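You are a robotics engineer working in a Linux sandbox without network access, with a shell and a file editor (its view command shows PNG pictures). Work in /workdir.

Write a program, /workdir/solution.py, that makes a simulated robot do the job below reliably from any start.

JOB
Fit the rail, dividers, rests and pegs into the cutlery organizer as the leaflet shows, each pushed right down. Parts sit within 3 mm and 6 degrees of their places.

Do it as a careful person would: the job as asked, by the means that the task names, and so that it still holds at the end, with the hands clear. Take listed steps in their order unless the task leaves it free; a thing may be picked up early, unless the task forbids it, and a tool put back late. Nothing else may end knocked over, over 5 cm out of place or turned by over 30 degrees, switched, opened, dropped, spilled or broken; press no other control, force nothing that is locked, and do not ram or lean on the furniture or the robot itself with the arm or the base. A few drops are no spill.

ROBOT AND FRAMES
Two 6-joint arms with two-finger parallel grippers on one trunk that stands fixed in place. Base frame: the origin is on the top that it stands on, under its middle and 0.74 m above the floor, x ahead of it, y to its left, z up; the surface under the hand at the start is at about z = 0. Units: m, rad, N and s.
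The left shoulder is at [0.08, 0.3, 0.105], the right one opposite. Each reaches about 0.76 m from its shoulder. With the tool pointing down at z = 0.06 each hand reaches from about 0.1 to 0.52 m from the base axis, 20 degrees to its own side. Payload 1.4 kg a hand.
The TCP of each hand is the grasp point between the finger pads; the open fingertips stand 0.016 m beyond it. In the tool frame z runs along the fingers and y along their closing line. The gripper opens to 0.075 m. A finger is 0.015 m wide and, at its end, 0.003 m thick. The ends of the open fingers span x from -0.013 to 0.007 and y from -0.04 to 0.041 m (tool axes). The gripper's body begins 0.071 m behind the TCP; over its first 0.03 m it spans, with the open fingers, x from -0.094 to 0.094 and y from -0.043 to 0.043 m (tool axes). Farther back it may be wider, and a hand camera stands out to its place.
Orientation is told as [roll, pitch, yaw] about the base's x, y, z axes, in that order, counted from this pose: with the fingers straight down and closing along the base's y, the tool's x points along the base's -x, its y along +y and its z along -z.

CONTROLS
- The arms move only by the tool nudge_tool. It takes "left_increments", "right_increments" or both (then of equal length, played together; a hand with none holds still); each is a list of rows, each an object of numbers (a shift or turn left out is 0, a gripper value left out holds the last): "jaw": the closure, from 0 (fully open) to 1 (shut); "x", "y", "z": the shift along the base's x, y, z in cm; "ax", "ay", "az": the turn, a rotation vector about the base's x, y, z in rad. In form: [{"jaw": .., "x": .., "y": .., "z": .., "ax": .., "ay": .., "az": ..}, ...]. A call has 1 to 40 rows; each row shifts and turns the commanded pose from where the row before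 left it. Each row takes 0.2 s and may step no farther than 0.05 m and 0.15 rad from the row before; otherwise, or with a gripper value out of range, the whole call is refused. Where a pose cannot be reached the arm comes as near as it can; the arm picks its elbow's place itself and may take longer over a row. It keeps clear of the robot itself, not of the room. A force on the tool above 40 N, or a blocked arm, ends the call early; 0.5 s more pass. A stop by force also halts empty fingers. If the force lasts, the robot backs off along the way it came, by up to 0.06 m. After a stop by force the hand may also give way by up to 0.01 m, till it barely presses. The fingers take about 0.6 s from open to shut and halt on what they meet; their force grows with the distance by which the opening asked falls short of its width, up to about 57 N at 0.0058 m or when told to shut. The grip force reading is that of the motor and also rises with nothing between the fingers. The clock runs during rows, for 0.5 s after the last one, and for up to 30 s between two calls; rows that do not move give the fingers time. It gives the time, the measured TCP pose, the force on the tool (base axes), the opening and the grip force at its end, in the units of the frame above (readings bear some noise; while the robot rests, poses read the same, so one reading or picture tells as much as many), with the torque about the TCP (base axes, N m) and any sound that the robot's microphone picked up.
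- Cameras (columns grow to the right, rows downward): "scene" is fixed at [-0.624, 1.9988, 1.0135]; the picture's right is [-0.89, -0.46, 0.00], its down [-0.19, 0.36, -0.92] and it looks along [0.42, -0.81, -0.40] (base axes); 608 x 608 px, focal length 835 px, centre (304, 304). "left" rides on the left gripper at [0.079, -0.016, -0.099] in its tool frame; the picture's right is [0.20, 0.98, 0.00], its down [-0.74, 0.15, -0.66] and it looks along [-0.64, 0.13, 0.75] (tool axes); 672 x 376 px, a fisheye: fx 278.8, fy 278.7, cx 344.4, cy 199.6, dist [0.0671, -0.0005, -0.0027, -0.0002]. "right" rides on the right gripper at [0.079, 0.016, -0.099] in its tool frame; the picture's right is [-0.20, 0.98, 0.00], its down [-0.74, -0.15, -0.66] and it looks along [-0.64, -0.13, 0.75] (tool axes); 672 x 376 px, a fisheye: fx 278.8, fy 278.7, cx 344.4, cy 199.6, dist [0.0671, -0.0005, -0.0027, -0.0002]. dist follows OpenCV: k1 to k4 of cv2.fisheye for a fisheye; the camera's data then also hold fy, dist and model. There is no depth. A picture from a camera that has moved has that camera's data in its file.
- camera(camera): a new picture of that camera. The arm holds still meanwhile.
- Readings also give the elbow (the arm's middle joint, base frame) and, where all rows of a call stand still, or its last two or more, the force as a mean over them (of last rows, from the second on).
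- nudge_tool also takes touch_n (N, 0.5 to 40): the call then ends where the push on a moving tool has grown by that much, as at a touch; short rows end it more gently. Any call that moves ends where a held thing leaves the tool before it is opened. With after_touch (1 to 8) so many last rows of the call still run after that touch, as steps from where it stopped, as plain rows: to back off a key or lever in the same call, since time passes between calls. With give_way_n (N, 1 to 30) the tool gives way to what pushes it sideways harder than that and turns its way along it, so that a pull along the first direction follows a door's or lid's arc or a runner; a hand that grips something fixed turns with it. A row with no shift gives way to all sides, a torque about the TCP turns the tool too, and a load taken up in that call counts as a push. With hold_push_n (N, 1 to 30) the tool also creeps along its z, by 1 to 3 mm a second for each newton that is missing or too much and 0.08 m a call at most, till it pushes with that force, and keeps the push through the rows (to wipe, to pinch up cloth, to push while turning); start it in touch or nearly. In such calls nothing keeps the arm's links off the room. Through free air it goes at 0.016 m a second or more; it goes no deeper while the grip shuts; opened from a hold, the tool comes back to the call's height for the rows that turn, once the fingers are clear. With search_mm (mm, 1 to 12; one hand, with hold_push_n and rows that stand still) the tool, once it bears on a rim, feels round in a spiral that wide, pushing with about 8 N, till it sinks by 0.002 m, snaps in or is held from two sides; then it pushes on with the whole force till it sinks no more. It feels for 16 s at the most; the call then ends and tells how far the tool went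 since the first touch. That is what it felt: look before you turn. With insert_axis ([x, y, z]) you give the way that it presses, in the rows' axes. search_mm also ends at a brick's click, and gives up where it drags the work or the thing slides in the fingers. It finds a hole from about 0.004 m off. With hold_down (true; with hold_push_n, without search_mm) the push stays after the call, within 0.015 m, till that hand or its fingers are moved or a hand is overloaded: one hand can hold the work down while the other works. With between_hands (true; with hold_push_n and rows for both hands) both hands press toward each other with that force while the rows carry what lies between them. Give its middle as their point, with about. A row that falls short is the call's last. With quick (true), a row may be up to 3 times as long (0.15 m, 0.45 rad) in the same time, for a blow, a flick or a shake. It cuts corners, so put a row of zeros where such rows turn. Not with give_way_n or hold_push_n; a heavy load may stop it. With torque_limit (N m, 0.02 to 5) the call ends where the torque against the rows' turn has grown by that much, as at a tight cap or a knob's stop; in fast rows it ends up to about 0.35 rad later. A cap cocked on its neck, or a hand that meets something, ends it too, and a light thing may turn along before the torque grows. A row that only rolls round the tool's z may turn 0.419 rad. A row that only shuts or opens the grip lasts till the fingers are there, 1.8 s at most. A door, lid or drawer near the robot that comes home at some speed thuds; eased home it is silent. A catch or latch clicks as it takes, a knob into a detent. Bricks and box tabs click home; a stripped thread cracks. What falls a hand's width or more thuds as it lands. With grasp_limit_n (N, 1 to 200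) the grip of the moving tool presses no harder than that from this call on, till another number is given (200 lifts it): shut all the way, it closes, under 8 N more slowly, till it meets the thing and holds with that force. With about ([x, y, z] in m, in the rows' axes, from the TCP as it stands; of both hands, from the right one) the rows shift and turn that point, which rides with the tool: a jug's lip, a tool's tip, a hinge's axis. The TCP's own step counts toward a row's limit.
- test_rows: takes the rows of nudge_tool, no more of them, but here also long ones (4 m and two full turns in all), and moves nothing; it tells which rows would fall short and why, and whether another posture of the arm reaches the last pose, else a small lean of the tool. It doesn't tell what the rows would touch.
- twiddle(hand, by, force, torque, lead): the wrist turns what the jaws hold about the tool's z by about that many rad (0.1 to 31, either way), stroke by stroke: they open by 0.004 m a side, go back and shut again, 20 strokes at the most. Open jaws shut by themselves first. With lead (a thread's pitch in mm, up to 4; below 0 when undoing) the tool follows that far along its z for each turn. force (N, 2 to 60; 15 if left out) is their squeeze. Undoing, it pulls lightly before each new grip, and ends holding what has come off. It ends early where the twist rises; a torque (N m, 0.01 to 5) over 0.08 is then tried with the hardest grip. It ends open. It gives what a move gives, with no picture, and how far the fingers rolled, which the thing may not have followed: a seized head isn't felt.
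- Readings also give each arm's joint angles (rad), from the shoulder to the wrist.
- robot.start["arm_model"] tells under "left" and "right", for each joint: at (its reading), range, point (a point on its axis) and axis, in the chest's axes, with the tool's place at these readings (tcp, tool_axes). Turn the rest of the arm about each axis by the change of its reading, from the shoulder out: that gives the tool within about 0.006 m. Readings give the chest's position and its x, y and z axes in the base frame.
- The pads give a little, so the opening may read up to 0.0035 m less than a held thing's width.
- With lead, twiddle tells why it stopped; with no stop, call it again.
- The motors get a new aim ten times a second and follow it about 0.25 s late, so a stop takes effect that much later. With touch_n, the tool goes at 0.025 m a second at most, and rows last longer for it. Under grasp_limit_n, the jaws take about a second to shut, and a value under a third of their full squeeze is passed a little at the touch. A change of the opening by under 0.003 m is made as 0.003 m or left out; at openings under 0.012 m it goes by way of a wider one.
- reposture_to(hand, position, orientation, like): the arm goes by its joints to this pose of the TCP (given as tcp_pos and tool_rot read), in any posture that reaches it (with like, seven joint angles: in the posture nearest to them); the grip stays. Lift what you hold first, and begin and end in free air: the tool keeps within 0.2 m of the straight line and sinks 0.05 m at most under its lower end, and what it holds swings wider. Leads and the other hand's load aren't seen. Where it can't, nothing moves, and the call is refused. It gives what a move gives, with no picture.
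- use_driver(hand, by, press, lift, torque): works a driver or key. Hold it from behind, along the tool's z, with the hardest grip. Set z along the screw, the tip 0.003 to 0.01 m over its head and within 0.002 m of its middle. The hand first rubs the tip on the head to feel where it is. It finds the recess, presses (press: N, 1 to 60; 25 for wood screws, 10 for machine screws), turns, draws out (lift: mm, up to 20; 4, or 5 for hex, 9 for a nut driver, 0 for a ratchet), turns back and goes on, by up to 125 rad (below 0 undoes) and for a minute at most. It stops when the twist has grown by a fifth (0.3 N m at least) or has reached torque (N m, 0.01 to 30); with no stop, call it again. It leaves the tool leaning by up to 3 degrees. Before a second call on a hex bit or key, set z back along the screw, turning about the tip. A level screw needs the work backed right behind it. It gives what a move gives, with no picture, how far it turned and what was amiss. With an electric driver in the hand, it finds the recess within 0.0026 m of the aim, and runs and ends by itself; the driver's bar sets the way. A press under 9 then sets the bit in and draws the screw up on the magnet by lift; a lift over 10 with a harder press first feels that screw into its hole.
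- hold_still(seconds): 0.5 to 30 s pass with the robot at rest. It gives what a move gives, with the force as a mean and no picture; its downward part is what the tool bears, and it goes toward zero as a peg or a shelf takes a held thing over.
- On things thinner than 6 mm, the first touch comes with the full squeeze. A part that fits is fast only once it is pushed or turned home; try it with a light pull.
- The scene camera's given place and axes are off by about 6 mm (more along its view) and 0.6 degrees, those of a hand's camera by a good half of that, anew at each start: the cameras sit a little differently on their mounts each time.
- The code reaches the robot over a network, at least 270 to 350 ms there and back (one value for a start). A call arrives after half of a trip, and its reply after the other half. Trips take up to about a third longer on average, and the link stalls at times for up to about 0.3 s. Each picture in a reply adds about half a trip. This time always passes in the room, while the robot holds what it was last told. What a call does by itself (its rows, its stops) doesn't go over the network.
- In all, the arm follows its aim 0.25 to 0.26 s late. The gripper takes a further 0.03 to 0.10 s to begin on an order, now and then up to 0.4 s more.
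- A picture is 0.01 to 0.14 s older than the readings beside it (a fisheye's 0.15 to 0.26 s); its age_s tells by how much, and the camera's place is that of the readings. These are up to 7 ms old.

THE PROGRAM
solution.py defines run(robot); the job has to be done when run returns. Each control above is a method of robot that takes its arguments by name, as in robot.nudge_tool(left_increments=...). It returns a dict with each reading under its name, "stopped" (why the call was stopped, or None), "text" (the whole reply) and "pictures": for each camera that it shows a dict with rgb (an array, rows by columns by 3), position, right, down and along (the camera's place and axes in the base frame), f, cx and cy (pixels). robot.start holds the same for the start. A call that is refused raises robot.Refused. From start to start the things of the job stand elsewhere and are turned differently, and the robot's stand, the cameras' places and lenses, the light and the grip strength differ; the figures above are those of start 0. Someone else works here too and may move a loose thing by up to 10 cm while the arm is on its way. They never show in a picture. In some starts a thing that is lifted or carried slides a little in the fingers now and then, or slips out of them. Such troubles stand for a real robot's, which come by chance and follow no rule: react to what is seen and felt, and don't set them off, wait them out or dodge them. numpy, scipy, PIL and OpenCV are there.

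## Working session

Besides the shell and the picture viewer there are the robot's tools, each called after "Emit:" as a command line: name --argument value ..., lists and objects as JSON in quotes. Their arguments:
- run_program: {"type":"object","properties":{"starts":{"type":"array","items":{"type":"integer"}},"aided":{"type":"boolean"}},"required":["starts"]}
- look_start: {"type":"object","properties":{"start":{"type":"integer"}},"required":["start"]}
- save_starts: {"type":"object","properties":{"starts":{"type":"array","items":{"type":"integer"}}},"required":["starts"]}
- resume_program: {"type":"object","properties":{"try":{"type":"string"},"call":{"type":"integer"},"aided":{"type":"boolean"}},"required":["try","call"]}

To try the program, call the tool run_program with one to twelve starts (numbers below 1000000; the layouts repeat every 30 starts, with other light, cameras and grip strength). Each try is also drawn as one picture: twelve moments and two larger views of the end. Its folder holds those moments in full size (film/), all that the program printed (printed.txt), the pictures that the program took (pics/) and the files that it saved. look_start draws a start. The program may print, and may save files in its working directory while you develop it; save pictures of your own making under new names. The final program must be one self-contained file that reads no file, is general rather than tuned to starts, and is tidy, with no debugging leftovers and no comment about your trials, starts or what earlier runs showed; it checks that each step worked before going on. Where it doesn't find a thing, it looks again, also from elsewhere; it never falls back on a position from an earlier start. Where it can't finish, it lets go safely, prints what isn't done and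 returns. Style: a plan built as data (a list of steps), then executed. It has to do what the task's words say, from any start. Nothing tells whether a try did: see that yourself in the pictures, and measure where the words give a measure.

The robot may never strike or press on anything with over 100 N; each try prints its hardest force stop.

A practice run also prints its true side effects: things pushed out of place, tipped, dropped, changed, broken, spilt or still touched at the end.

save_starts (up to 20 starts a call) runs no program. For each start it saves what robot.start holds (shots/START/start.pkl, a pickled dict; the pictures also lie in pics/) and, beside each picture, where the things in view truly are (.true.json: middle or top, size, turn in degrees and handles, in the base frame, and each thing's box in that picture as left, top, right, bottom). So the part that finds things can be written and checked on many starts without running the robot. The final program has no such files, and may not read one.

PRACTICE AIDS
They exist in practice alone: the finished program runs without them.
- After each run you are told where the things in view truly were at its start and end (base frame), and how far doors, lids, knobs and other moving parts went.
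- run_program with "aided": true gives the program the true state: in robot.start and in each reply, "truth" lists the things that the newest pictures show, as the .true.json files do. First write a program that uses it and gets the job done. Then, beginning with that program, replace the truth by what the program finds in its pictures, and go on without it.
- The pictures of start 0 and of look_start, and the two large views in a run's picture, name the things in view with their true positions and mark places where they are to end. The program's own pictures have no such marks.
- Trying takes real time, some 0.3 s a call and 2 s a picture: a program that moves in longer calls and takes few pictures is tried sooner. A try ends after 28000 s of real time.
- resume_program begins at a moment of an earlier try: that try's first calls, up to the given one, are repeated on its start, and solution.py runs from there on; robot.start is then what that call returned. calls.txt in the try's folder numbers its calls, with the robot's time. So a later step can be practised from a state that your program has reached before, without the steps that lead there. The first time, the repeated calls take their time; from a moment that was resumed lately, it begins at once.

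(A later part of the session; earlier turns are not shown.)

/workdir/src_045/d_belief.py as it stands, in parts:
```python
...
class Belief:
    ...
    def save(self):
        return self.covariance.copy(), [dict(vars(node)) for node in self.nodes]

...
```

View /workdir/pics/a.png

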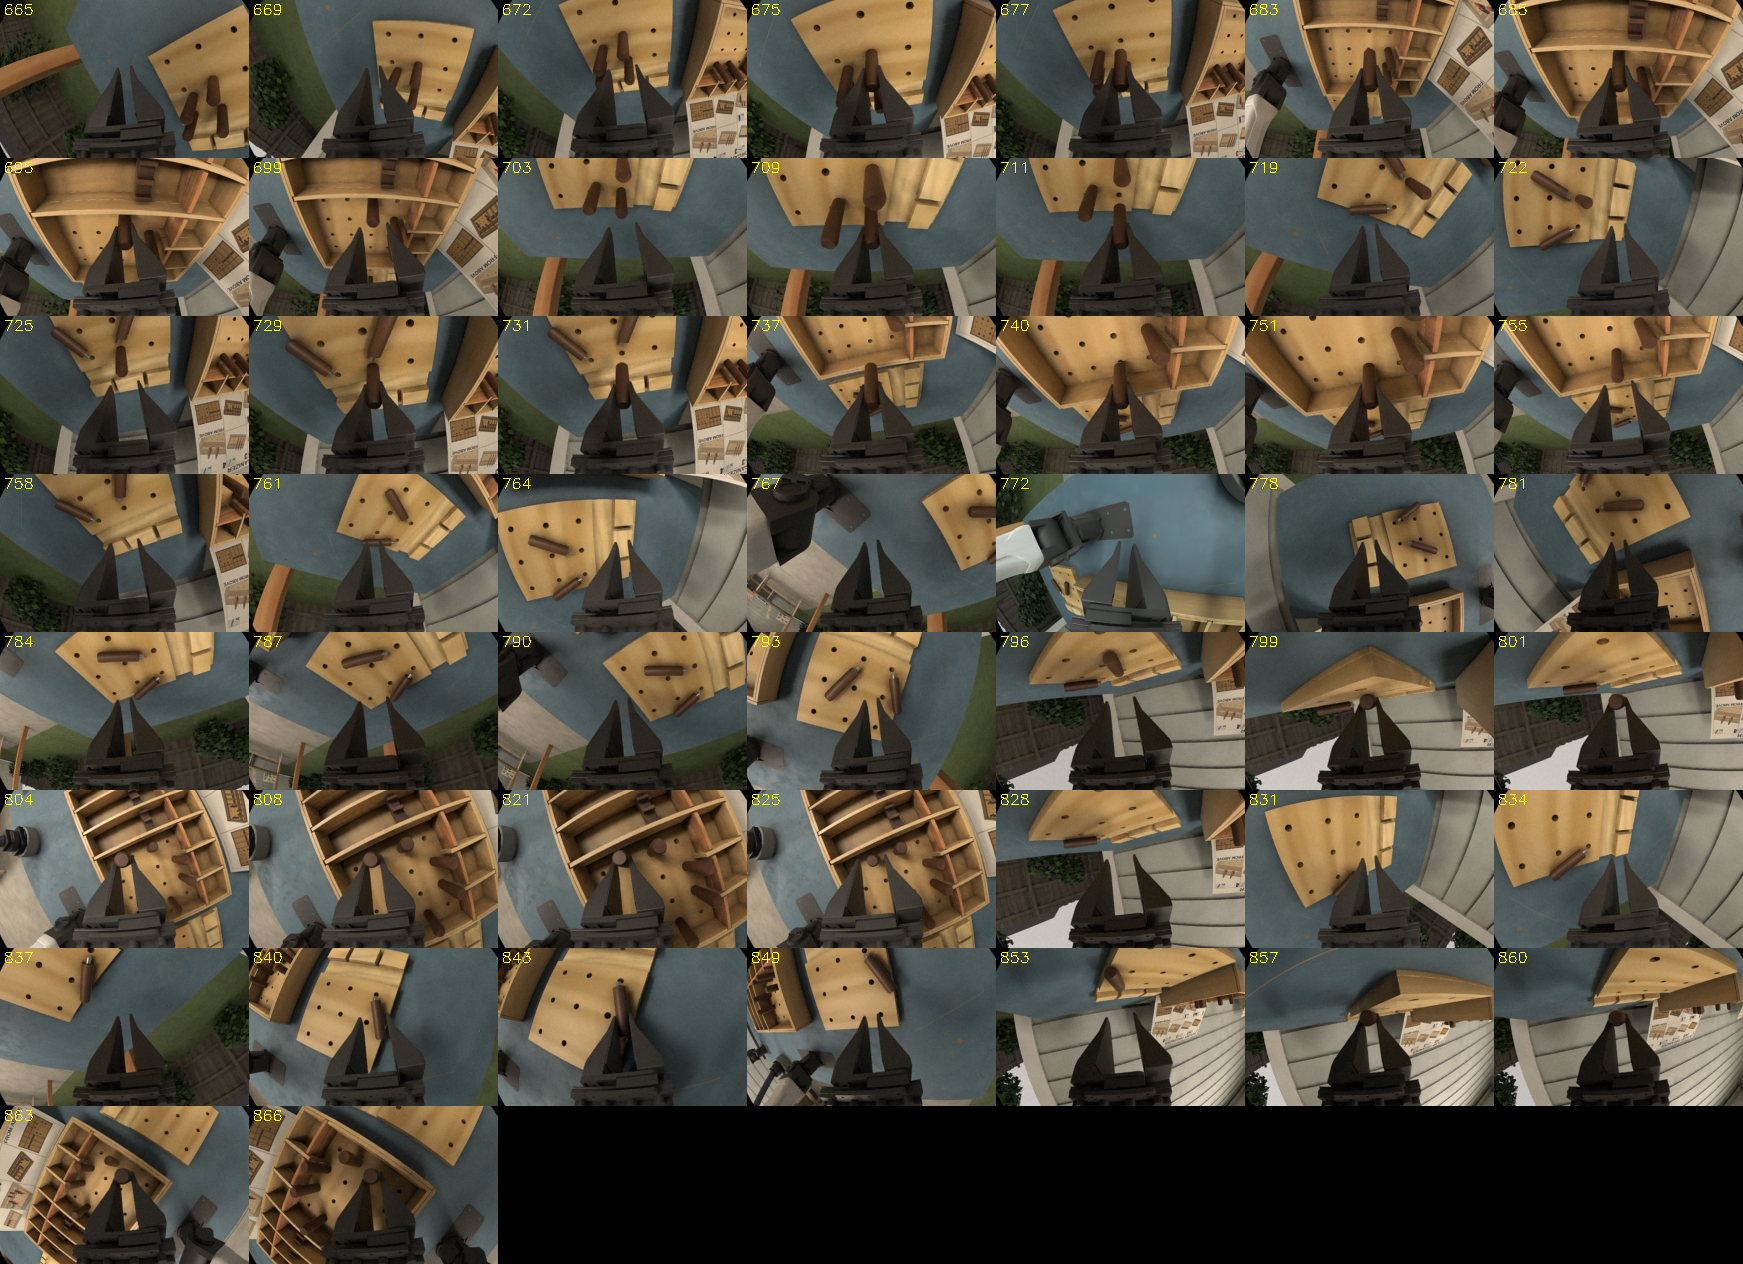

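```bash
cd /workdir; python3 - <<'E'
import cv2,glob,numpy as np
ims=[]
for n,l in ((627,''),(630,''),(655,''),(657,'before drop 1'),(675,'held'),(677,'held'),(709,'before drop 2'),(711,'before drop 2'),(729,'held'),(731,'held'),(840,''),(843,'before drop 3')):
    im=cv2.imread(f'runs/045_start155/pics/{n}_right.png')[60:300,240:440]
    im=cv2.resize((255*(im/255.)**0.6).astype(np.uint8),None,fx=1.4,fy=1.4,interpolation=cv2.INTER_CUBIC); cv2.putText(im,f'{n} {l}',(3,14),0,0.5,(0,255,255),1); ims.append(im)
cv2.imwrite('pics/a.png',np.vstack([np.hstack(ims[i:i+6]) for i in range(0,len(ims),6)]))
E
sed -n '590,606p;648,660p' runs/045_start155/calls.txt | tr '\n' ';'
```

```text
590 1436.3 s test_rows;591 1441.7 s nudge_tool;592 1442.1 s camera;593 1447.0 s nudge_tool;594 1449.6 s nudge_tool;595 1452.2 s nudge_tool;596 1453.5 s nudge_tool;597 1453.9 s camera;598 1459.4 s nudge_tool;599 1459.8 s camera;600 1460.5 s test_rows;601 1463.4 s nudge_tool;602 1465.4 s nudge_tool;603 1467.3 s nudge_tool;604 1468.4 s nudge_tool;605 1468.9 s test_rows;606 1472.2 s nudge_tool;648 1572.3 s nudge_tool;649 1572.7 s camera;650 1578.1 s nudge_tool;651 1578.5 s camera;652 1579.1 s test_rows;653 1582.0 s nudge_tool;654 1584.2 s nudge_tool;655 1585.3 s nudge_tool;656 1586.3 s nudge_tool;657 1586.9 s test_rows;658 1589.4 s nudge_tool;659 1589.7 s camera;660 1590.8 s test_rows;
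```

View /workdir/pics/a.png

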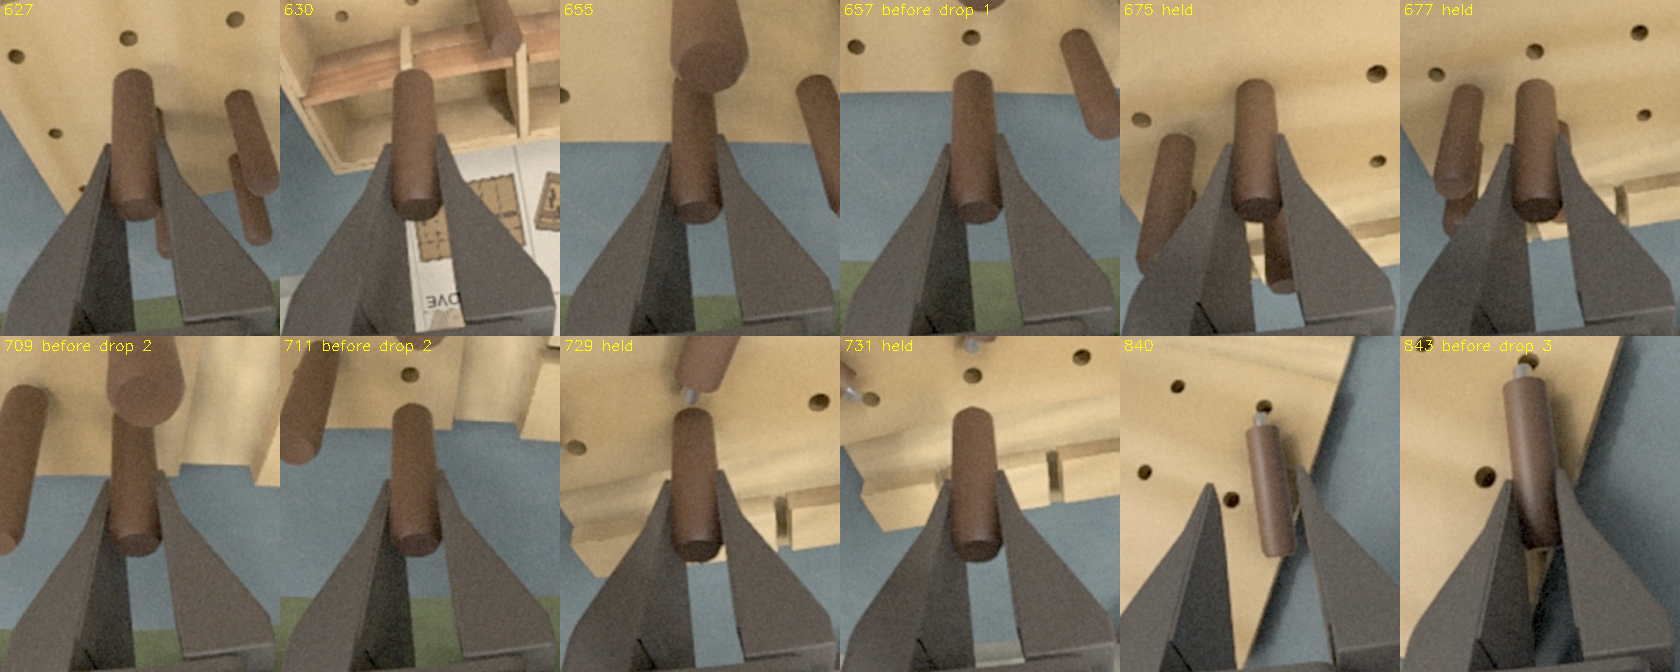

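Emit:
run_program --starts '[159,160,161,162,163,164,165,166,167,168,169,170]'

```text
start 159: the program ran to its end; ended at 1770 s after 724 calls; force stops 0; side effects: none; picture: runs/047_start159/film.png
truly, at the start (base frame, m): cutlery organizer middle [0.279, 0.29, 0.03], turned -95.0 degrees; cross rail middle [0.36, 0.68, 0.028], turned 0.0 degrees; long divider middle [0.305, 0.64, 0.028], turned 0.0 degrees; long divider middle [0.305, 0.6, 0.028], turned 0.0 degrees; long divider middle [0.305, 0.56, 0.028], turned 0.0 degrees; short divider middle [0.393, 0.015, 0.028], turned 0.0 degrees; short divider middle [0.393, -0.055, 0.028], turned 0.0 degrees; dish peg middle [0.26, 0.035, 0.043], turned -90.0 degrees; dish peg middle [0.26, -0.02, 0.043], turned -90.0 degrees; dish peg middle [0.26, -0.075, 0.043], turned -90.0 degrees; dish peg middle [0.315, 0.035, 0.043], turned -90.0 degrees; dish peg middle [0.315, -0.02, 0.043], turned -90.0 degrees; dish peg middle [0.315, -0.075, 0.043], turned -90.0 degrees; cutlery rest middle [0.2, 0.04, 0.025], turned -90.0 degrees; cutlery rest middle [0.093, -0.027, 0.02], turned 159.0 degrees; cutlery rest middle [0.202, -0.169, 0.02], turned -28.0 degrees
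truly, at the end (base frame, m): cutlery organizer middle [0.279, 0.29, 0.03], turned -95.0 degrees; cross rail middle [0.34, 0.285, 0.037], turned -95.0 degrees; long divider middle [0.279, 0.297, 0.037], turned -5.0 degrees; long divider middle [0.284, 0.353, 0.037], turned -5.0 degrees; long divider middle [0.288, 0.412, 0.037], turned -5.0 degrees; short divider middle [0.361, 0.228, 0.037], turned -5.0 degrees; short divider middle [0.356, 0.165, 0.037], turned -5.0 degrees; dish peg middle [0.309, 0.222, 0.043], turned -4.0 degrees; dish peg middle [0.268, 0.269, 0.043], turned -93.0 degrees; dish peg middle [0.224, 0.272, 0.043], turned -94.0 degrees; dish peg middle [0.305, 0.177, 0.043], turned -5.0 degrees; dish peg middle [0.258, 0.137, 0.043], turned -95.0 degrees; dish peg middle [0.214, 0.14, 0.043], turned -124.0 degrees; cutlery rest middle [0.301, 0.442, 0.025], turned 85.0 degrees; cutlery rest middle [0.291, 0.325, 0.025], turned -95.0 degrees; cutlery rest middle [0.296, 0.383, 0.025], turned 85.0 degrees
All parts are fitted.

start 160: the program ran to its end; ended at 2467 s after 983 calls; force stops 0; side effects: none; picture: runs/047_start160/film.png
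truly, at the start (base frame, m): cutlery organizer middle [0.309, 0.089, 0.03], turned 76.0 degrees; cross rail middle [0.36, 0.48, 0.028], turned 0.0 degrees; long divider middle [0.305, 0.44, 0.028], turned 0.0 degrees; long divider middle [0.305, 0.4, 0.028], turned 0.0 degrees; long divider middle [0.305, 0.36, 0.028], turned 0.0 degrees; short divider middle [0.393, -0.185, 0.028], turned 0.0 degrees; short divider middle [0.393, -0.255, 0.028], turned 0.0 degrees; dish peg middle [0.26, -0.165, 0.043], turned -90.0 degrees; dish peg middle [0.26, -0.22, 0.043], turned -90.0 degrees; dish peg middle [0.26, -0.275, 0.043], turned -90.0 degrees; dish peg middle [0.315, -0.165, 0.043], turned -90.0 degrees; dish peg middle [0.315, -0.22, 0.043], turned -90.0 degrees; dish peg middle [0.315, -0.275, 0.043], turned -90.0 degrees; cutlery rest middle [0.2, -0.22, 0.025], turned -90.0 degrees; cutlery rest middle [0.273, -0.368, 0.02], turned 46.0 degrees; leaflet middle [0.606, 0.093, 0.133], turned -90.0 degrees
truly, at the end (base frame, m): cutlery organizer middle [0.309, 0.089, 0.03], turned 76.0 degrees; cross rail middle [0.249, 0.104, 0.037], turned 76.0 degrees; long divider middle [0.28, -0.029, 0.037], turned 166.0 degrees; long divider middle [0.294, 0.027, 0.037], turned 166.0 degrees; long divider middle [0.308, 0.083, 0.037], turned 166.0 degrees; short divider middle [0.238, 0.165, 0.037], turned 165.0 degrees; short divider middle [0.253, 0.225, 0.037], turned 165.0 degrees; dish peg middle [0.292, 0.162, 0.043], turned -12.0 degrees; dish peg middle [0.355, 0.236, 0.043], turned -88.0 degrees; dish peg middle [0.399, 0.225, 0.043], turned -121.0 degrees; dish peg middle [0.303, 0.205, 0.043], turned -60.0 degrees; dish peg middle [0.323, 0.109, 0.043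], turned 0.0 degrees; dish peg middle [0.366, 0.098, 0.043], turned -15.0 degrees; cutlery rest middle [0.291, 0.057, 0.025], turned 76.0 degrees; cutlery rest middle [0.262, -0.056, 0.025], turned -104.0 degrees; cutlery rest middle [0.276, 0.002, 0.025], turned 76.0 degrees
The long divider has slid by 5 mm in the fingers.
Trying again at long divider 3, because the left arm was stopped: stopped in row 7 (left hand): the held thing left the tool; the commanded pose is now the measured one.
Trying again at long divider 3, because the long divider isn't where it was.
The long divider has slid by 4 mm in the fingers.
The short divider has slid by 6 mm in the fingers.
The rest has slid by 4 mm in the fingers.
Trying again at peg 6, because the peg isn't where it was.
Trying again at peg 6, because the left arm is at the end of its reach.
All parts are fitted.

start 161: the program ran to its end; ended at 1961 s after 812 calls; force stops 0; side effects: none; picture: runs/047_start161/film.png
truly, at the start (base frame, m): cutlery organizer middle [0.275, 0.243, 0.03], turned -91.0 degrees; cross rail middle [0.31, 0.63, 0.028], turned 0.0 degrees; long divider middle [0.255, 0.59, 0.028], turned 0.0 degrees; long divider middle [0.255, 0.55, 0.028], turned 0.0 degrees; long divider middle [0.255, 0.51, 0.028], turned 0.0 degrees; short divider middle [0.343, -0.035, 0.028], turned 0.0 degrees; short divider middle [0.343, -0.105, 0.028], turned 0.0 degrees; dish peg middle [0.21, -0.015, 0.043], turned -90.0 degrees; dish peg middle [0.21, -0.07, 0.043], turned -90.0 degrees; dish peg middle [0.21, -0.125, 0.043], turned -90.0 degrees; dish peg middle [0.265, -0.015, 0.043], turned -90.0 degrees; dish peg middle [0.265, -0.07, 0.043], turned -90.0 degrees;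 dish peg middle [0.265, -0.125, 0.043], turned -90.0 degrees; cutlery rest middle [-0.033, 0.113, 0.02], turned 119.0 degrees; cutlery rest middle [0.053, -0.101, 0.02], turned 137.0 degrees; leaflet middle [0.55, 0.29, 0.133], turned -89.0 degrees
truly, at the end (base frame, m): cutlery organizer middle [0.275, 0.243, 0.03], turned -91.0 degrees; cross rail middle [0.338, 0.241, 0.037], turned -91.0 degrees; long divider middle [0.276, 0.248, 0.037], turned -1.0 degrees; long divider middle [0.277, 0.307, 0.037], turned -1.0 degrees; long divider middle [0.278, 0.365, 0.037], turned -1.0 degrees; short divider middle [0.361, 0.185, 0.037], turned -1.0 degrees; short divider middle [0.361, 0.123, 0.037], turned -2.0 degrees; dish peg middle [0.309, 0.175, 0.043], turned -1.0 degrees; dish peg middle [0.267, 0.22, 0.043], turned -90.0 degrees; dish peg middle [0.223, 0.221, 0.043], turned -91.0 degrees; dish peg middle [0.308, 0.131, 0.043], turned -1.0 degrees; dish peg middle [0.264, 0.089, 0.043], turned -78.0 degrees; dish peg middle [0.22, 0.09, 0.043], turned -47.0 degrees; cutlery rest middle [0.289, 0.395, 0.025], turned -91.0 degrees; cutlery rest middle [0.286, 0.278, 0.025], turned 89.0 degrees; cutlery rest middle [0.287, 0.335, 0.025], turned -92.0 degrees
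Trying again at rest 3, because no free way for the right arm.
Trying again at rest 3, because no free way for the right arm.
All parts are fitted.

start 162: the program ran to its end; ended at 1921 s after 758 calls; force stops 0; side effects: none; picture: runs/047_start162/film.png
truly, at the start (base frame, m): cutlery organizer middle [0.316, 0.219, 0.03], turned -85.0 degrees; cross rail middle [0.36, 0.58, 0.028], turned 0.0 degrees; long divider middle [0.305, 0.54, 0.028], turned 0.0 degrees; long divider middle [0.305, 0.5, 0.028], turned 0.0 degrees; long divider middle [0.305, 0.46, 0.028], turned 0.0 degrees; short divider middle [0.393, -0.085, 0.028], turned 0.0 degrees; short divider middle [0.393, -0.155, 0.028], turned 0.0 degrees; dish peg middle [0.26, -0.065, 0.043], turned -90.0 degrees; dish peg middle [0.26, -0.12, 0.043], turned -90.0 degrees; dish peg middle [0.26, -0.175, 0.043], turned -90.0 degrees; dish peg middle [0.315, -0.065, 0.043], turned -90.0 degrees; dish peg middle [0.315, -0.12, 0.043], turned -90.0 degrees; dish peg middle [0.315, -0.175, 0.043], turned -90.0 degrees; cutlery rest middle [0.196, -0.004, 0.009], turned -20.0 degrees; cutlery rest middle [0.163, -0.103, 0.02], turned 83.0 degrees; cutlery rest middle [0.277, -0.266, 0.02], turned 160.0 degrees
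truly, at the end (base frame, m): cutlery organizer middle [0.316, 0.219, 0.03], turned -85.0 degrees; cross rail middle [0.378, 0.224, 0.037], turned -85.0 degrees; long divider middle [0.316, 0.225, 0.037], turned 5.0 degrees; long divider middle [0.311, 0.283, 0.037], turned 5.0 degrees; long divider middle [0.306, 0.341, 0.037], turned 5.0 degrees; short divider middle [0.409, 0.17, 0.037], turned 5.0 degrees; short divider middle [0.414, 0.109, 0.037], turned 5.0 degrees; dish peg middle [0.357, 0.155, 0.043], turned 5.0 degrees; dish peg middle [0.309, 0.196, 0.043], turned -99.0 degrees; dish peg middle [0.32, 0.065, 0.043], turned -11.0 degrees; dish peg middle [0.361, 0.111, 0.043], turned -10.0 degrees; dish peg middle [0.266, 0.192, 0.043], turned -101.0 degrees; dish peg middle [0.277, 0.061, 0.043], turned -26.0 degrees; cutlery rest middle [0.323, 0.255, 0.025], turned -86.0 degrees; cutlery rest middle [0.314, 0.372, 0.025], turned -85.0 degrees; cutlery rest middle [0.319, 0.313, 0.025], turned -85.0 degrees
All parts are fitted.

start 163: the program ran to its end; ended at 1844 s after 744 calls; force stops 0; side effects: none; picture: runs/047_start163/film.png
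truly, at the start (base frame, m): cutlery organizer middle [0.307, 0.194, 0.03], turned -85.0 degrees; cross rail middle [0.36, 0.58, 0.028], turned 0.0 degrees; long divider middle [0.305, 0.54, 0.028], turned 0.0 degrees; long divider middle [0.305, 0.5, 0.028], turned 0.0 degrees; long divider middle [0.305, 0.46, 0.028], turned 0.0 degrees; short divider middle [0.393, -0.085, 0.028], turned 0.0 degrees; short divider middle [0.393, -0.155, 0.028], turned 0.0 degrees; dish peg middle [0.26, -0.065, 0.043], turned -90.0 degrees; dish peg middle [0.26, -0.12, 0.043], turned -90.0 degrees; dish peg middle [0.26, -0.175, 0.043], turned -90.0 degrees; dish peg middle [0.315, -0.065, 0.043], turned -90.0 degrees; dish peg middle [0.315, -0.12, 0.043], turned -90.0 degrees; dish peg middle [0.315, -0.175, 0.043], turned -90.0 degrees; cutlery rest middle [0.071, 0.058, 0.02], turned -13.0 degrees; cutlery rest middle [0.2, -0.12, 0.025], turned -90.0 degrees; cutlery rest middle [0.244, -0.235, 0.02], turned -117.0 degrees
truly, at the end (base frame, m): cutlery organizer middle [0.307, 0.194, 0.03], turned -85.0 degrees; cross rail middle [0.368, 0.198, 0.037], turned -86.0 degrees; long divider middle [0.307, 0.199, 0.037], turned 4.0 degrees; long divider middle [0.302, 0.257, 0.037], turned 4.0 degrees; long divider middle [0.298, 0.315, 0.037], turned 5.0 degrees; short divider middle [0.403, 0.083, 0.037], turned 5.0 degrees; short divider middle [0.398, 0.145, 0.037], turned 5.0 degrees; dish peg middle [0.348, 0.13, 0.043], turned 5.0 degrees; dish peg middle [0.3, 0.17, 0.043], turned -100.0 degrees; dish peg middle [0.256, 0.167, 0.043], turned -85.0 degrees; dish peg middle [0.351, 0.086, 0.043], turned -10.0 degrees; dish peg middle [0.311, 0.039, 0.043],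 turned -71.0 degrees; dish peg middle [0.267, 0.036, 0.043], turned -26.0 degrees; cutlery rest middle [0.31, 0.287, 0.025], turned -86.0 degrees; cutlery rest middle [0.305, 0.347, 0.025], turned 94.0 degrees; cutlery rest middle [0.314, 0.229, 0.025], turned -85.0 degrees
The short divider has slid by 3 mm in the fingers.
All parts are fitted.

start 164: the program ran to its end; ended at 1684 s after 676 calls; force stops 0; side effects: none; picture: runs/047_start164/film.png
truly, at the start (base frame, m): cutlery organizer middle [0.271, -0.185, 0.03], turned -93.0 degrees; cross rail middle [0.36, 0.18, 0.028], turned 0.0 degrees; long divider middle [0.305, 0.14, 0.028], turned 0.0 degrees; long divider middle [0.305, 0.1, 0.028], turned 0.0 degrees; long divider middle [0.305, 0.06, 0.028], turned 0.0 degrees; short divider middle [0.393, -0.485, 0.028], turned 0.0 degrees; short divider middle [0.393, -0.555, 0.028], turned 0.0 degrees; dish peg middle [0.26, -0.465, 0.043], turned -90.0 degrees; dish peg middle [0.26, -0.52, 0.043], turned -90.0 degrees; dish peg middle [0.26, -0.575, 0.043], turned -90.0 degrees; dish peg middle [0.315, -0.465, 0.043], turned -90.0 degrees; dish peg middle [0.315, -0.52, 0.043], turned -90.0 degrees; dish peg middle [0.315, -0.575, 0.043], turned -90.0 degrees; cutlery rest middle [0.068, -0.422, 0.02], turned 7.0 degrees; cutlery rest middle [0.052, -0.565, 0.02], turned 105.0 degrees; cutlery rest middle [0.269, -0.667, 0.02], turned -124.0 degrees
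truly, at the end (base frame, m): cutlery organizer middle [0.271, -0.185, 0.03], turned -93.0 degrees; cross rail middle [0.333, -0.189, 0.037], turned -93.0 degrees; long divider middle [0.279, -0.064, 0.037], turned -4.0 degrees; long divider middle [0.273, -0.179, 0.037], turned -3.0 degrees; long divider middle [0.275, -0.121, 0.037], turned -3.0 degrees; short divider middle [0.355, -0.247, 0.037], turned -3.0 degrees; short divider middle [0.352, -0.308, 0.037], turned -3.0 degrees; dish peg middle [0.3, -0.297, 0.043], turned -3.0 degrees; dish peg middle [0.209, -0.337, 0.043], turned -123.0 degrees; dish peg middle [0.262, -0.208, 0.043], turned 72.0 degrees; dish peg middle [0.303, -0.254, 0.043], turned -64.0 degrees; dish peg middle [0.217, -0.205, 0.043], turned 11.0 degrees; dish peg middle [0.253, -0.339, 0.043], turned 57.0 degrees
Trying again at rest 1, because the rest isn't where it was.
All parts are fitted.

start 165: the program ran to its end; ended at 1746 s after 701 calls; force stops 0; side effects: none; picture: runs/047_start165/film.png
truly, at the start (base frame, m): cutlery organizer middle [0.315, 0.315, 0.03], turned 97.0 degrees; cross rail middle [0.36, 0.68, 0.028], turned 0.0 degrees; long divider middle [0.305, 0.64, 0.028], turned 0.0 degrees; long divider middle [0.305, 0.6, 0.028], turned 0.0 degrees; long divider middle [0.305, 0.56, 0.028], turned 0.0 degrees; short divider middle [0.393, 0.015, 0.028], turned 0.0 degrees; short divider middle [0.393, -0.055, 0.028], turned 0.0 degrees; dish peg middle [0.26, 0.035, 0.043], turned -90.0 degrees; dish peg middle [0.26, -0.02, 0.043], turned -90.0 degrees; dish peg middle [0.26, -0.075, 0.043], turned -90.0 degrees; dish peg middle [0.315, 0.035, 0.043], turned -90.0 degrees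; dish peg middle [0.315, -0.02, 0.043], turned -90.0 degrees; dish peg middle [0.315, -0.075, 0.043], turned -90.0 degrees; cutlery rest middle [0.031, 0.112, 0.02], turned 151.0 degrees; cutlery rest middle [0.2, -0.02, 0.025], turned -90.0 degrees; leaflet middle [0.582, 0.288, 0.133], turned -90.0 degrees
truly, at the end (base frame, m): cutlery organizer middle [0.315, 0.315, 0.03], turned 97.0 degrees; cross rail middle [0.254, 0.308, 0.037], turned 97.0 degrees; long divider middle [0.331, 0.194, 0.037], turned -172.0 degrees; long divider middle [0.324, 0.252, 0.037], turned -173.0 degrees; long divider middle [0.317, 0.309, 0.037], turned -173.0 degrees; short divider middle [0.212, 0.421, 0.037], turned -172.0 degrees; short divider middle [0.222, 0.36, 0.037], turned -172.0 degrees; dish peg middle [0.266, 0.42, 0.043], turned 8.0 degrees; dish peg middle [0.321, 0.339, 0.043], turned 83.0 degrees; dish peg middle [0.364, 0.345, 0.043], turned 39.0 degrees; dish peg middle [0.272, 0.376, 0.043], turned -53.0 degrees; dish peg middle [0.304, 0.47, 0.043], turned 98.0 degrees; dish peg middle [0.347, 0.475, 0.043], turned 67.0 degrees; cutlery rest middle [0.31, 0.28, 0.025], turned 97.0 degrees; cutlery rest middle [0.325, 0.163, 0.025], turned -83.0 degrees; cutlery rest middle [0.318, 0.222, 0.025], turned 97.0 degrees
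All parts are fitted.

start 166: the program ran to its end; ended at 1631 s after 690 calls; force stops 0; side effects: none; picture: runs/047_start166/film.png
truly, at the start (base frame, m): cutlery organizer middle [0.267, 0.205, 0.03], turned -92.0 degrees; cross rail middle [0.36, 0.58, 0.028], turned 0.0 degrees; long divider middle [0.305, 0.54, 0.028], turned 0.0 degrees; long divider middle [0.305, 0.5, 0.028], turned 0.0 degrees; long divider middle [0.305, 0.46, 0.028], turned 0.0 degrees; short divider middle [0.393, -0.085, 0.028], turned 0.0 degrees; short divider middle [0.393, -0.155, 0.028], turned 0.0 degrees; dish peg middle [0.26, -0.065, 0.043], turned -90.0 degrees; dish peg middle [0.26, -0.12, 0.043], turned -90.0 degrees; dish peg middle [0.26, -0.175, 0.043], turned -90.0 degrees; dish peg middle [0.315, -0.065, 0.043], turned -90.0 degrees; dish peg middle [0.315, -0.12, 0.043], turned -90.0 degrees; dish peg middle [0.315, -0.175, 0.043], turned -90.0 degrees; cutlery rest middle [0.2, -0.06, 0.025], turned -90.0 degrees; cutlery rest middle [0.149, -0.136, 0.02], turned 162.0 degrees; cutlery rest middle [0.08, -0.146, 0.02], turned -22.0 degrees
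truly, at the end (base frame, m): cutlery organizer middle [0.267, 0.205, 0.03], turned -92.0 degrees; cross rail middle [0.329, 0.203, 0.037], turned -92.0 degrees; long divider middle [0.268, 0.211, 0.037], turned -2.0 degrees; long divider middle [0.269, 0.269, 0.037], turned -2.0 degrees; long divider middle [0.27, 0.327, 0.037], turned -2.0 degrees; short divider middle [0.352, 0.085, 0.037], turned -1.0 degrees; short divider middle [0.354, 0.147, 0.037], turned -2.0 degrees; dish peg middle [0.3, 0.138, 0.043], turned -2.0 degrees; dish peg middle [0.258, 0.183, 0.043], turned -105.0 degrees; dish peg middle [0.214, 0.184, 0.043], turned -91.0 degrees; dish peg middle [0.299, 0.094, 0.043], turned -1.0 degrees; dish peg middle [0.254, 0.051, 0.043], turned -78.0 degrees; dish peg middle [0.21, 0.052, 0.043], turned -35.0 degrees; cutlery rest middle [0.282, 0.358, 0.025], turned 88.0 degrees; cutlery rest middle [0.28, 0.297, 0.025], turned -92.0 degrees; cutlery rest middle [0.278, 0.24, 0.025], turned -92.0 degrees
The short divider has slid by 6 mm in the fingers.
The rest has slid by 3 mm in the fingers.
Trying again at rest 3, because no free way for the left arm.
All parts are fitted.

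start 167: the program ran to its end; ended at 1944 s after 776 calls; force stops 0; side effects: none; picture: runs/047_start167/film.png
truly, at the start (base frame, m): cutlery organizer middle [0.344, 0.195, 0.03], turned -94.0 degrees; cross rail middle [0.36, 0.58, 0.028], turned 0.0 degrees; long divider middle [0.305, 0.54, 0.028], turned 0.0 degrees; long divider middle [0.305, 0.5, 0.028], turned 0.0 degrees; long divider middle [0.305, 0.46, 0.028], turned 0.0 degrees; short divider middle [0.393, -0.085, 0.028], turned 0.0 degrees; short divider middle [0.393, -0.155, 0.028], turned 0.0 degrees; dish peg middle [0.26, -0.065, 0.043], turned -90.0 degrees; dish peg middle [0.26, -0.12, 0.043], turned -90.0 degrees; dish peg middle [0.26, -0.175, 0.043], turned -90.0 degrees; dish peg middle [0.315, -0.065, 0.043], turned -90.0 degrees; dish peg middle [0.315, -0.12, 0.043], turned -90.0 degrees; dish peg middle [0.315, -0.175, 0.043], turned -90.0 degrees; cutlery rest middle [0.161, -0.059, 0.02], turned 137.0 degrees; cutlery rest middle [0.148, -0.149, 0.02], turned 165.0 degrees; cutlery rest middle [0.261, -0.323, 0.02], turned -80.0 degrees
truly, at the end (base frame, m): cutlery organizer middle [0.344, 0.195, 0.03], turned -94.0 degrees; cross rail middle [0.406, 0.19, 0.037], turned -94.0 degrees; long divider middle [0.345, 0.2, 0.037], turned -4.0 degrees; long divider middle [0.349, 0.258, 0.037], turned -4.0 degrees; long divider middle [0.354, 0.316, 0.037], turned -4.0 degrees; short divider middle [0.428, 0.132, 0.037], turned -3.0 degrees; short divider middle [0.424, 0.071, 0.037], turned -4.0 degrees; dish peg middle [0.375, 0.126, 0.043], turned -4.0 degrees; dish peg middle [0.334, 0.172, 0.043], turned -108.0 degrees; dish peg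 middle [0.325, 0.041, 0.043], turned -4.0 degrees; dish peg middle [0.372, 0.082, 0.043], turned -18.0 degrees; dish peg middle [0.291, 0.176, 0.043], turned -109.0 degrees; dish peg middle [0.281, 0.045, 0.043], turned -35.0 degrees; cutlery rest middle [0.357, 0.229, 0.025], turned 86.0 degrees; cutlery rest middle [0.365, 0.346, 0.025], turned -95.0 degrees; cutlery rest middle [0.361, 0.286, 0.025], turned -94.0 degrees
All parts are fitted.

start 168: the program ran to its end; ended at 1645 s after 659 calls; force stops 0; side effects: none; picture: runs/047_start168/film.png
truly, at the start (base frame, m): cutlery organizer middle [0.325, 0.003, 0.03], turned -86.0 degrees; cross rail middle [0.36, 0.38, 0.028], turned 0.0 degrees; long divider middle [0.305, 0.34, 0.028], turned 0.0 degrees; long divider middle [0.305, 0.3, 0.028], turned 0.0 degrees; long divider middle [0.305, 0.26, 0.028], turned 0.0 degrees; short divider middle [0.393, -0.285, 0.028], turned 0.0 degrees; short divider middle [0.393, -0.355, 0.028], turned 0.0 degrees; dish peg middle [0.26, -0.265, 0.043], turned -90.0 degrees; dish peg middle [0.26, -0.32, 0.043], turned -90.0 degrees; dish peg middle [0.26, -0.375, 0.043], turned -90.0 degrees; dish peg middle [0.315, -0.265, 0.043], turned -90.0 degrees; dish peg middle [0.315, -0.32, 0.043], turned -90.0 degrees; dish peg middle [0.315, -0.375, 0.043], turned -90.0 degrees; cutlery rest middle [0.004, -0.121, 0.02], turned 80.0 degrees; cutlery rest middle [0.132, -0.204, 0.02], turned 17.0 degrees; cutlery rest middle [0.193, -0.48, 0.02], turned -177.0 degrees
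truly, at the end (base frame, m): cutlery organizer middle [0.325, 0.003, 0.03], turned -86.0 degrees; cross rail middle [0.387, 0.007, 0.037], turned -86.0 degrees; long divider middle [0.321, 0.066, 0.037], turned 4.0 degrees; long divider middle [0.325, 0.009, 0.037], turned 4.0 degrees; long divider middle [0.317, 0.124, 0.037], turned 4.0 degrees; short divider middle [0.421, -0.108, 0.037], turned 4.0 degrees; short divider middle [0.417, -0.047, 0.037], turned 4.0 degrees; dish peg middle [0.284, -0.155, 0.043], turned -10.0 degrees; dish peg middle [0.275, -0.023, 0.043], turned -10.0 degrees; dish peg middle [0.328, -0.152, 0.043], turned 65.0 degrees; dish peg middle [0.365, -0.061, 0.043], turned -57.0 degrees; dish peg middle [0.368, -0.105, 0.043], turned -72.0 degrees; dish peg middle [0.319, -0.021, 0.043], turned 18.0 degrees; cutlery rest middle [0.325, 0.156, 0.025], turned -86.0 degrees
All parts are fitted.

start 169: the program ran to its end; ended at 2059 s after 848 calls; force stops 0; side effects: none; picture: runs/047_start169/film.png
truly, at the start (base frame, m): cutlery organizer middle [0.291, 0.159, 0.03], turned -95.0 degrees; cross rail middle [0.36, 0.53, 0.028], turned 0.0 degrees; long divider middle [0.305, 0.49, 0.028], turned 0.0 degrees; long divider middle [0.305, 0.45, 0.028], turned 0.0 degrees; long divider middle [0.305, 0.41, 0.028], turned 0.0 degrees; short divider middle [0.393, -0.135, 0.028], turned 0.0 degrees; short divider middle [0.393, -0.205, 0.028], turned 0.0 degrees; dish peg middle [0.26, -0.115, 0.043], turned -90.0 degrees; dish peg middle [0.26, -0.17, 0.043], turned -90.0 degrees; dish peg middle [0.26, -0.225, 0.043], turned -90.0 degrees; dish peg middle [0.315, -0.115, 0.043], turned -90.0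 degrees; dish peg middle [0.315, -0.17, 0.043], turned -90.0 degrees; dish peg middle [0.315, -0.225, 0.043], turned -90.0 degrees; cutlery rest middle [0.2, -0.11, 0.025], turned -90.0 degrees; cutlery rest middle [0.077, -0.059, 0.02], turned -124.0 degrees; cutlery rest middle [0.238, -0.337, 0.02], turned -153.0 degrees
truly, at the end (base frame, m): cutlery organizer middle [0.291, 0.159, 0.03], turned -95.0 degrees; cross rail middle [0.353, 0.153, 0.037], turned -95.0 degrees; long divider middle [0.292, 0.164, 0.037], turned -5.0 degrees; long divider middle [0.302, 0.28, 0.037], turned -5.0 degrees; long divider middle [0.297, 0.223, 0.037], turned -5.0 degrees; short divider middle [0.373, 0.095, 0.037], turned -5.0 degrees; short divider middle [0.369, 0.033, 0.037], turned -4.0 degrees; dish peg middle [0.321, 0.089, 0.043], turned -4.0 degrees; dish peg middle [0.281, 0.137, 0.043], turned -109.0 degrees; dish peg middle [0.226, 0.009, 0.043], turned -19.0 degrees; dish peg middle [0.318, 0.045, 0.043], turned -170.0 degrees; dish peg middle [0.27, 0.006, 0.043], turned -82.0 degrees; dish peg middle [0.237, 0.141, 0.043], turned -4.0 degrees; cutlery rest middle [0.314, 0.31, 0.025], turned 85.0 degrees; cutlery rest middle [0.309, 0.25, 0.025], turned -95.0 degrees; cutlery rest middle [0.305, 0.192, 0.025], turned -95.0 degrees
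Trying again at cross rail, because the left arm was stopped: stopped in row 8 (left hand): the held thing left the tool; the commanded pose is now the measured one.
Trying again at cross rail, because the rail isn't where it was.
Trying again at cross rail, because the fingers don't get round the rail.
Trying again at cross rail, because the rail isn't where it was.
Trying again at cross rail, because the fingers don't get round the rail.
Trying again at cross rail, because the rail isn't where it was.
Trying again at cross rail, because the rail isn't where it was.
Trying again at cross rail, because the fingers don't get round the rail.
The short divider has slid by 4 mm in the fingers.
All parts are fitted.

start 170: the program ran to its end; ended at 1555 s after 658 calls; force stops 0; side effects: none; picture: runs/047_start170/film.png
truly, at the start (base frame, m): cutlery organizer middle [0.337, 0.3, 0.03], turned -94.0 degrees; cross rail middle [0.36, 0.68, 0.028], turned 0.0 degrees; long divider middle [0.305, 0.64, 0.028], turned 0.0 degrees; long divider middle [0.305, 0.6, 0.028], turned 0.0 degrees; long divider middle [0.305, 0.56, 0.028], turned 0.0 degrees; short divider middle [0.393, 0.015, 0.028], turned 0.0 degrees; short divider middle [0.393, -0.055, 0.028], turned 0.0 degrees; dish peg middle [0.26, 0.035, 0.043], turned -90.0 degrees; dish peg middle [0.26, -0.02, 0.043], turned -90.0 degrees; dish peg middle [0.26, -0.075, 0.043], turned -90.0 degrees; dish peg middle [0.315, 0.035, 0.043], turned -90.0 degrees; dish peg middle [0.315, -0.02, 0.043], turned -90.0 degrees; dish peg middle [0.315, -0.075, 0.043], turned -90.0 degrees; cutlery rest middle [0.009, 0.121, 0.02], turned -34.0 degrees; cutlery rest middle [0.2, -0.02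, 0.025], turned -90.0 degrees; leaflet middle [0.604, 0.3, 0.133], turned -90.0 degrees
truly, at the end (base frame, m): cutlery organizer middle [0.337, 0.3, 0.03], turned -94.0 degrees; cross rail middle [0.399, 0.296, 0.037], turned -94.0 degrees; long divider middle [0.338, 0.305, 0.037], turned -4.0 degrees; long divider middle [0.342, 0.364, 0.037], turned -4.0 degrees; long divider middle [0.346, 0.422, 0.037], turned -4.0 degrees; short divider middle [0.421, 0.239, 0.037], turned -4.0 degrees; short divider middle [0.417, 0.176, 0.037], turned -4.0 degrees; dish peg middle [0.368, 0.232, 0.043], turned -3.0 degrees; dish peg middle [0.327, 0.278, 0.043], turned -78.0 degrees; dish peg middle [0.283, 0.281, 0.043], turned -92.0 degrees; dish peg middle [0.365, 0.187, 0.043], turned -4.0 degrees; dish peg middle [0.319, 0.147, 0.043], turned -94.0 degrees; dish peg middle [0.275, 0.149, 0.043], turned -109.0 degrees; cutlery rest middle [0.349, 0.334, 0.025], turned 86.0 degrees; cutlery rest middle [0.357, 0.451, 0.025], turned 86.0 degrees; cutlery rest middle [0.353, 0.392, 0.025], turned 86.0 degrees
All parts are fitted.
```

```bash
cd /workdir; cmp solution.py final_045.py && echo same; md5sum solution.py; for s in 164 168 160 169; do echo == $s; ls runs/047_start$s/ ; ls runs/047_start$s/pics/*.png | tail -6; tail -8 runs/047_start$s/printed.txt; done
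```

```text
same
4e5fb98f446d8e9bb80ca1774809ed91  solution.py
== 164
calls.txt
film
film.png
pics
printed.txt
solution.py
runs/047_start164/pics/710_right.png
runs/047_start164/pics/713_right.png
runs/047_start164/pics/715_right.png
runs/047_start164/pics/725_right.png
runs/047_start164/pics/729_right.png
runs/047_start164/pics/732_right.png
Trying again at rest 1, because the rest isn't where it was.
All parts are fitted.
== 168
calls.txt
film
film.png
pics
printed.txt
solution.py
runs/047_start168/pics/692_right.png
runs/047_start168/pics/695_right.png
runs/047_start168/pics/699_right.png
runs/047_start168/pics/708_right.png
runs/047_start168/pics/713_right.png
runs/047_start168/pics/716_right.png
All parts are fitted.
== 160
calls.txt
film
film.png
pics
printed.txt
solution.py
runs/047_start160/pics/983_left.png
runs/047_start160/pics/986_left.png
runs/047_start160/pics/989_left.png
runs/047_start160/pics/992_left.png
runs/047_start160/pics/996_left.png
runs/047_start160/pics/999_left.png
Trying again at long divider 3, because the left arm was stopped: stopped in row 7 (left hand): the held thing left the tool; the commanded pose is now the measured one.
Trying again at long divider 3, because the long divider isn't where it was.
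The long divider has slid by 4 mm in the fingers.
The short divider has slid by 6 mm in the fingers.
The rest has slid by 4 mm in the fingers.
Trying again at peg 6, because the peg isn't where it was.
Trying again at peg 6, because the left arm is at the end of its reach.
All parts are fitted.
== 169
calls.txt
film
film.png
pics
printed.txt
solution.py
runs/047_start169/pics/883_right.png
runs/047_start169/pics/886_right.png
runs/047_start169/pics/888_right.png
runs/047_start169/pics/900_right.png
runs/047_start169/pics/904_right.png
runs/047_start169/pics/909_left.png
Trying again at cross rail, because the fingers don't get round the rail.
Trying again at cross rail, because the rail isn't where it was.
Trying again at cross rail, because the fingers don't get round the rail.
Trying again at cross rail, because the rail isn't where it was.
Trying again at cross rail, because the rail isn't where it was.
Trying again at cross rail, because the fingers don't get round the rail.
The short divider has slid by 4 mm in the fingers.
All parts are fitted.
```

```bash
cd /workdir; python3 - <<'E'
import glob,re
from PIL import Image
for s in (164,168,160,169):
    fs=sorted(glob.glob(f'runs/047_start{s}/pics/*.png'),key=lambda p:(int(re.search(r'/(\d+)_',p[p.rfind('/'):]).group(1)),p))[-4:]
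    print(s,fs)
    ims=[Image.open(f).convert('RGB') for f in fs]
    W=Image.new('RGB',(672*2,376*2))
    for i,im in enumerate(ims): W.paste(im,((i%2)*672,(i//2)*376))
    W=W.resize((1792,1002),Image.LANCZOS)
    W.save(f'/tmp/last_{s}.png')
E
```

```text
164 ['runs/047_start164/pics/715_right.png', 'runs/047_start164/pics/725_right.png', 'runs/047_start164/pics/729_right.png', 'runs/047_start164/pics/732_right.png']
168 ['runs/047_start168/pics/699_right.png', 'runs/047_start168/pics/708_right.png', 'runs/047_start168/pics/713_right.png', 'runs/047_start168/pics/716_right.png']
160 ['runs/047_start160/pics/1025_left.png', 'runs/047_start160/pics/1037_left.png', 'runs/047_start160/pics/1042_left.png', 'runs/047_start160/pics/1047_right.png']
169 ['runs/047_start169/pics/888_right.png', 'runs/047_start169/pics/900_right.png', 'runs/047_start169/pics/904_right.png', 'runs/047_start169/pics/909_left.png']
```

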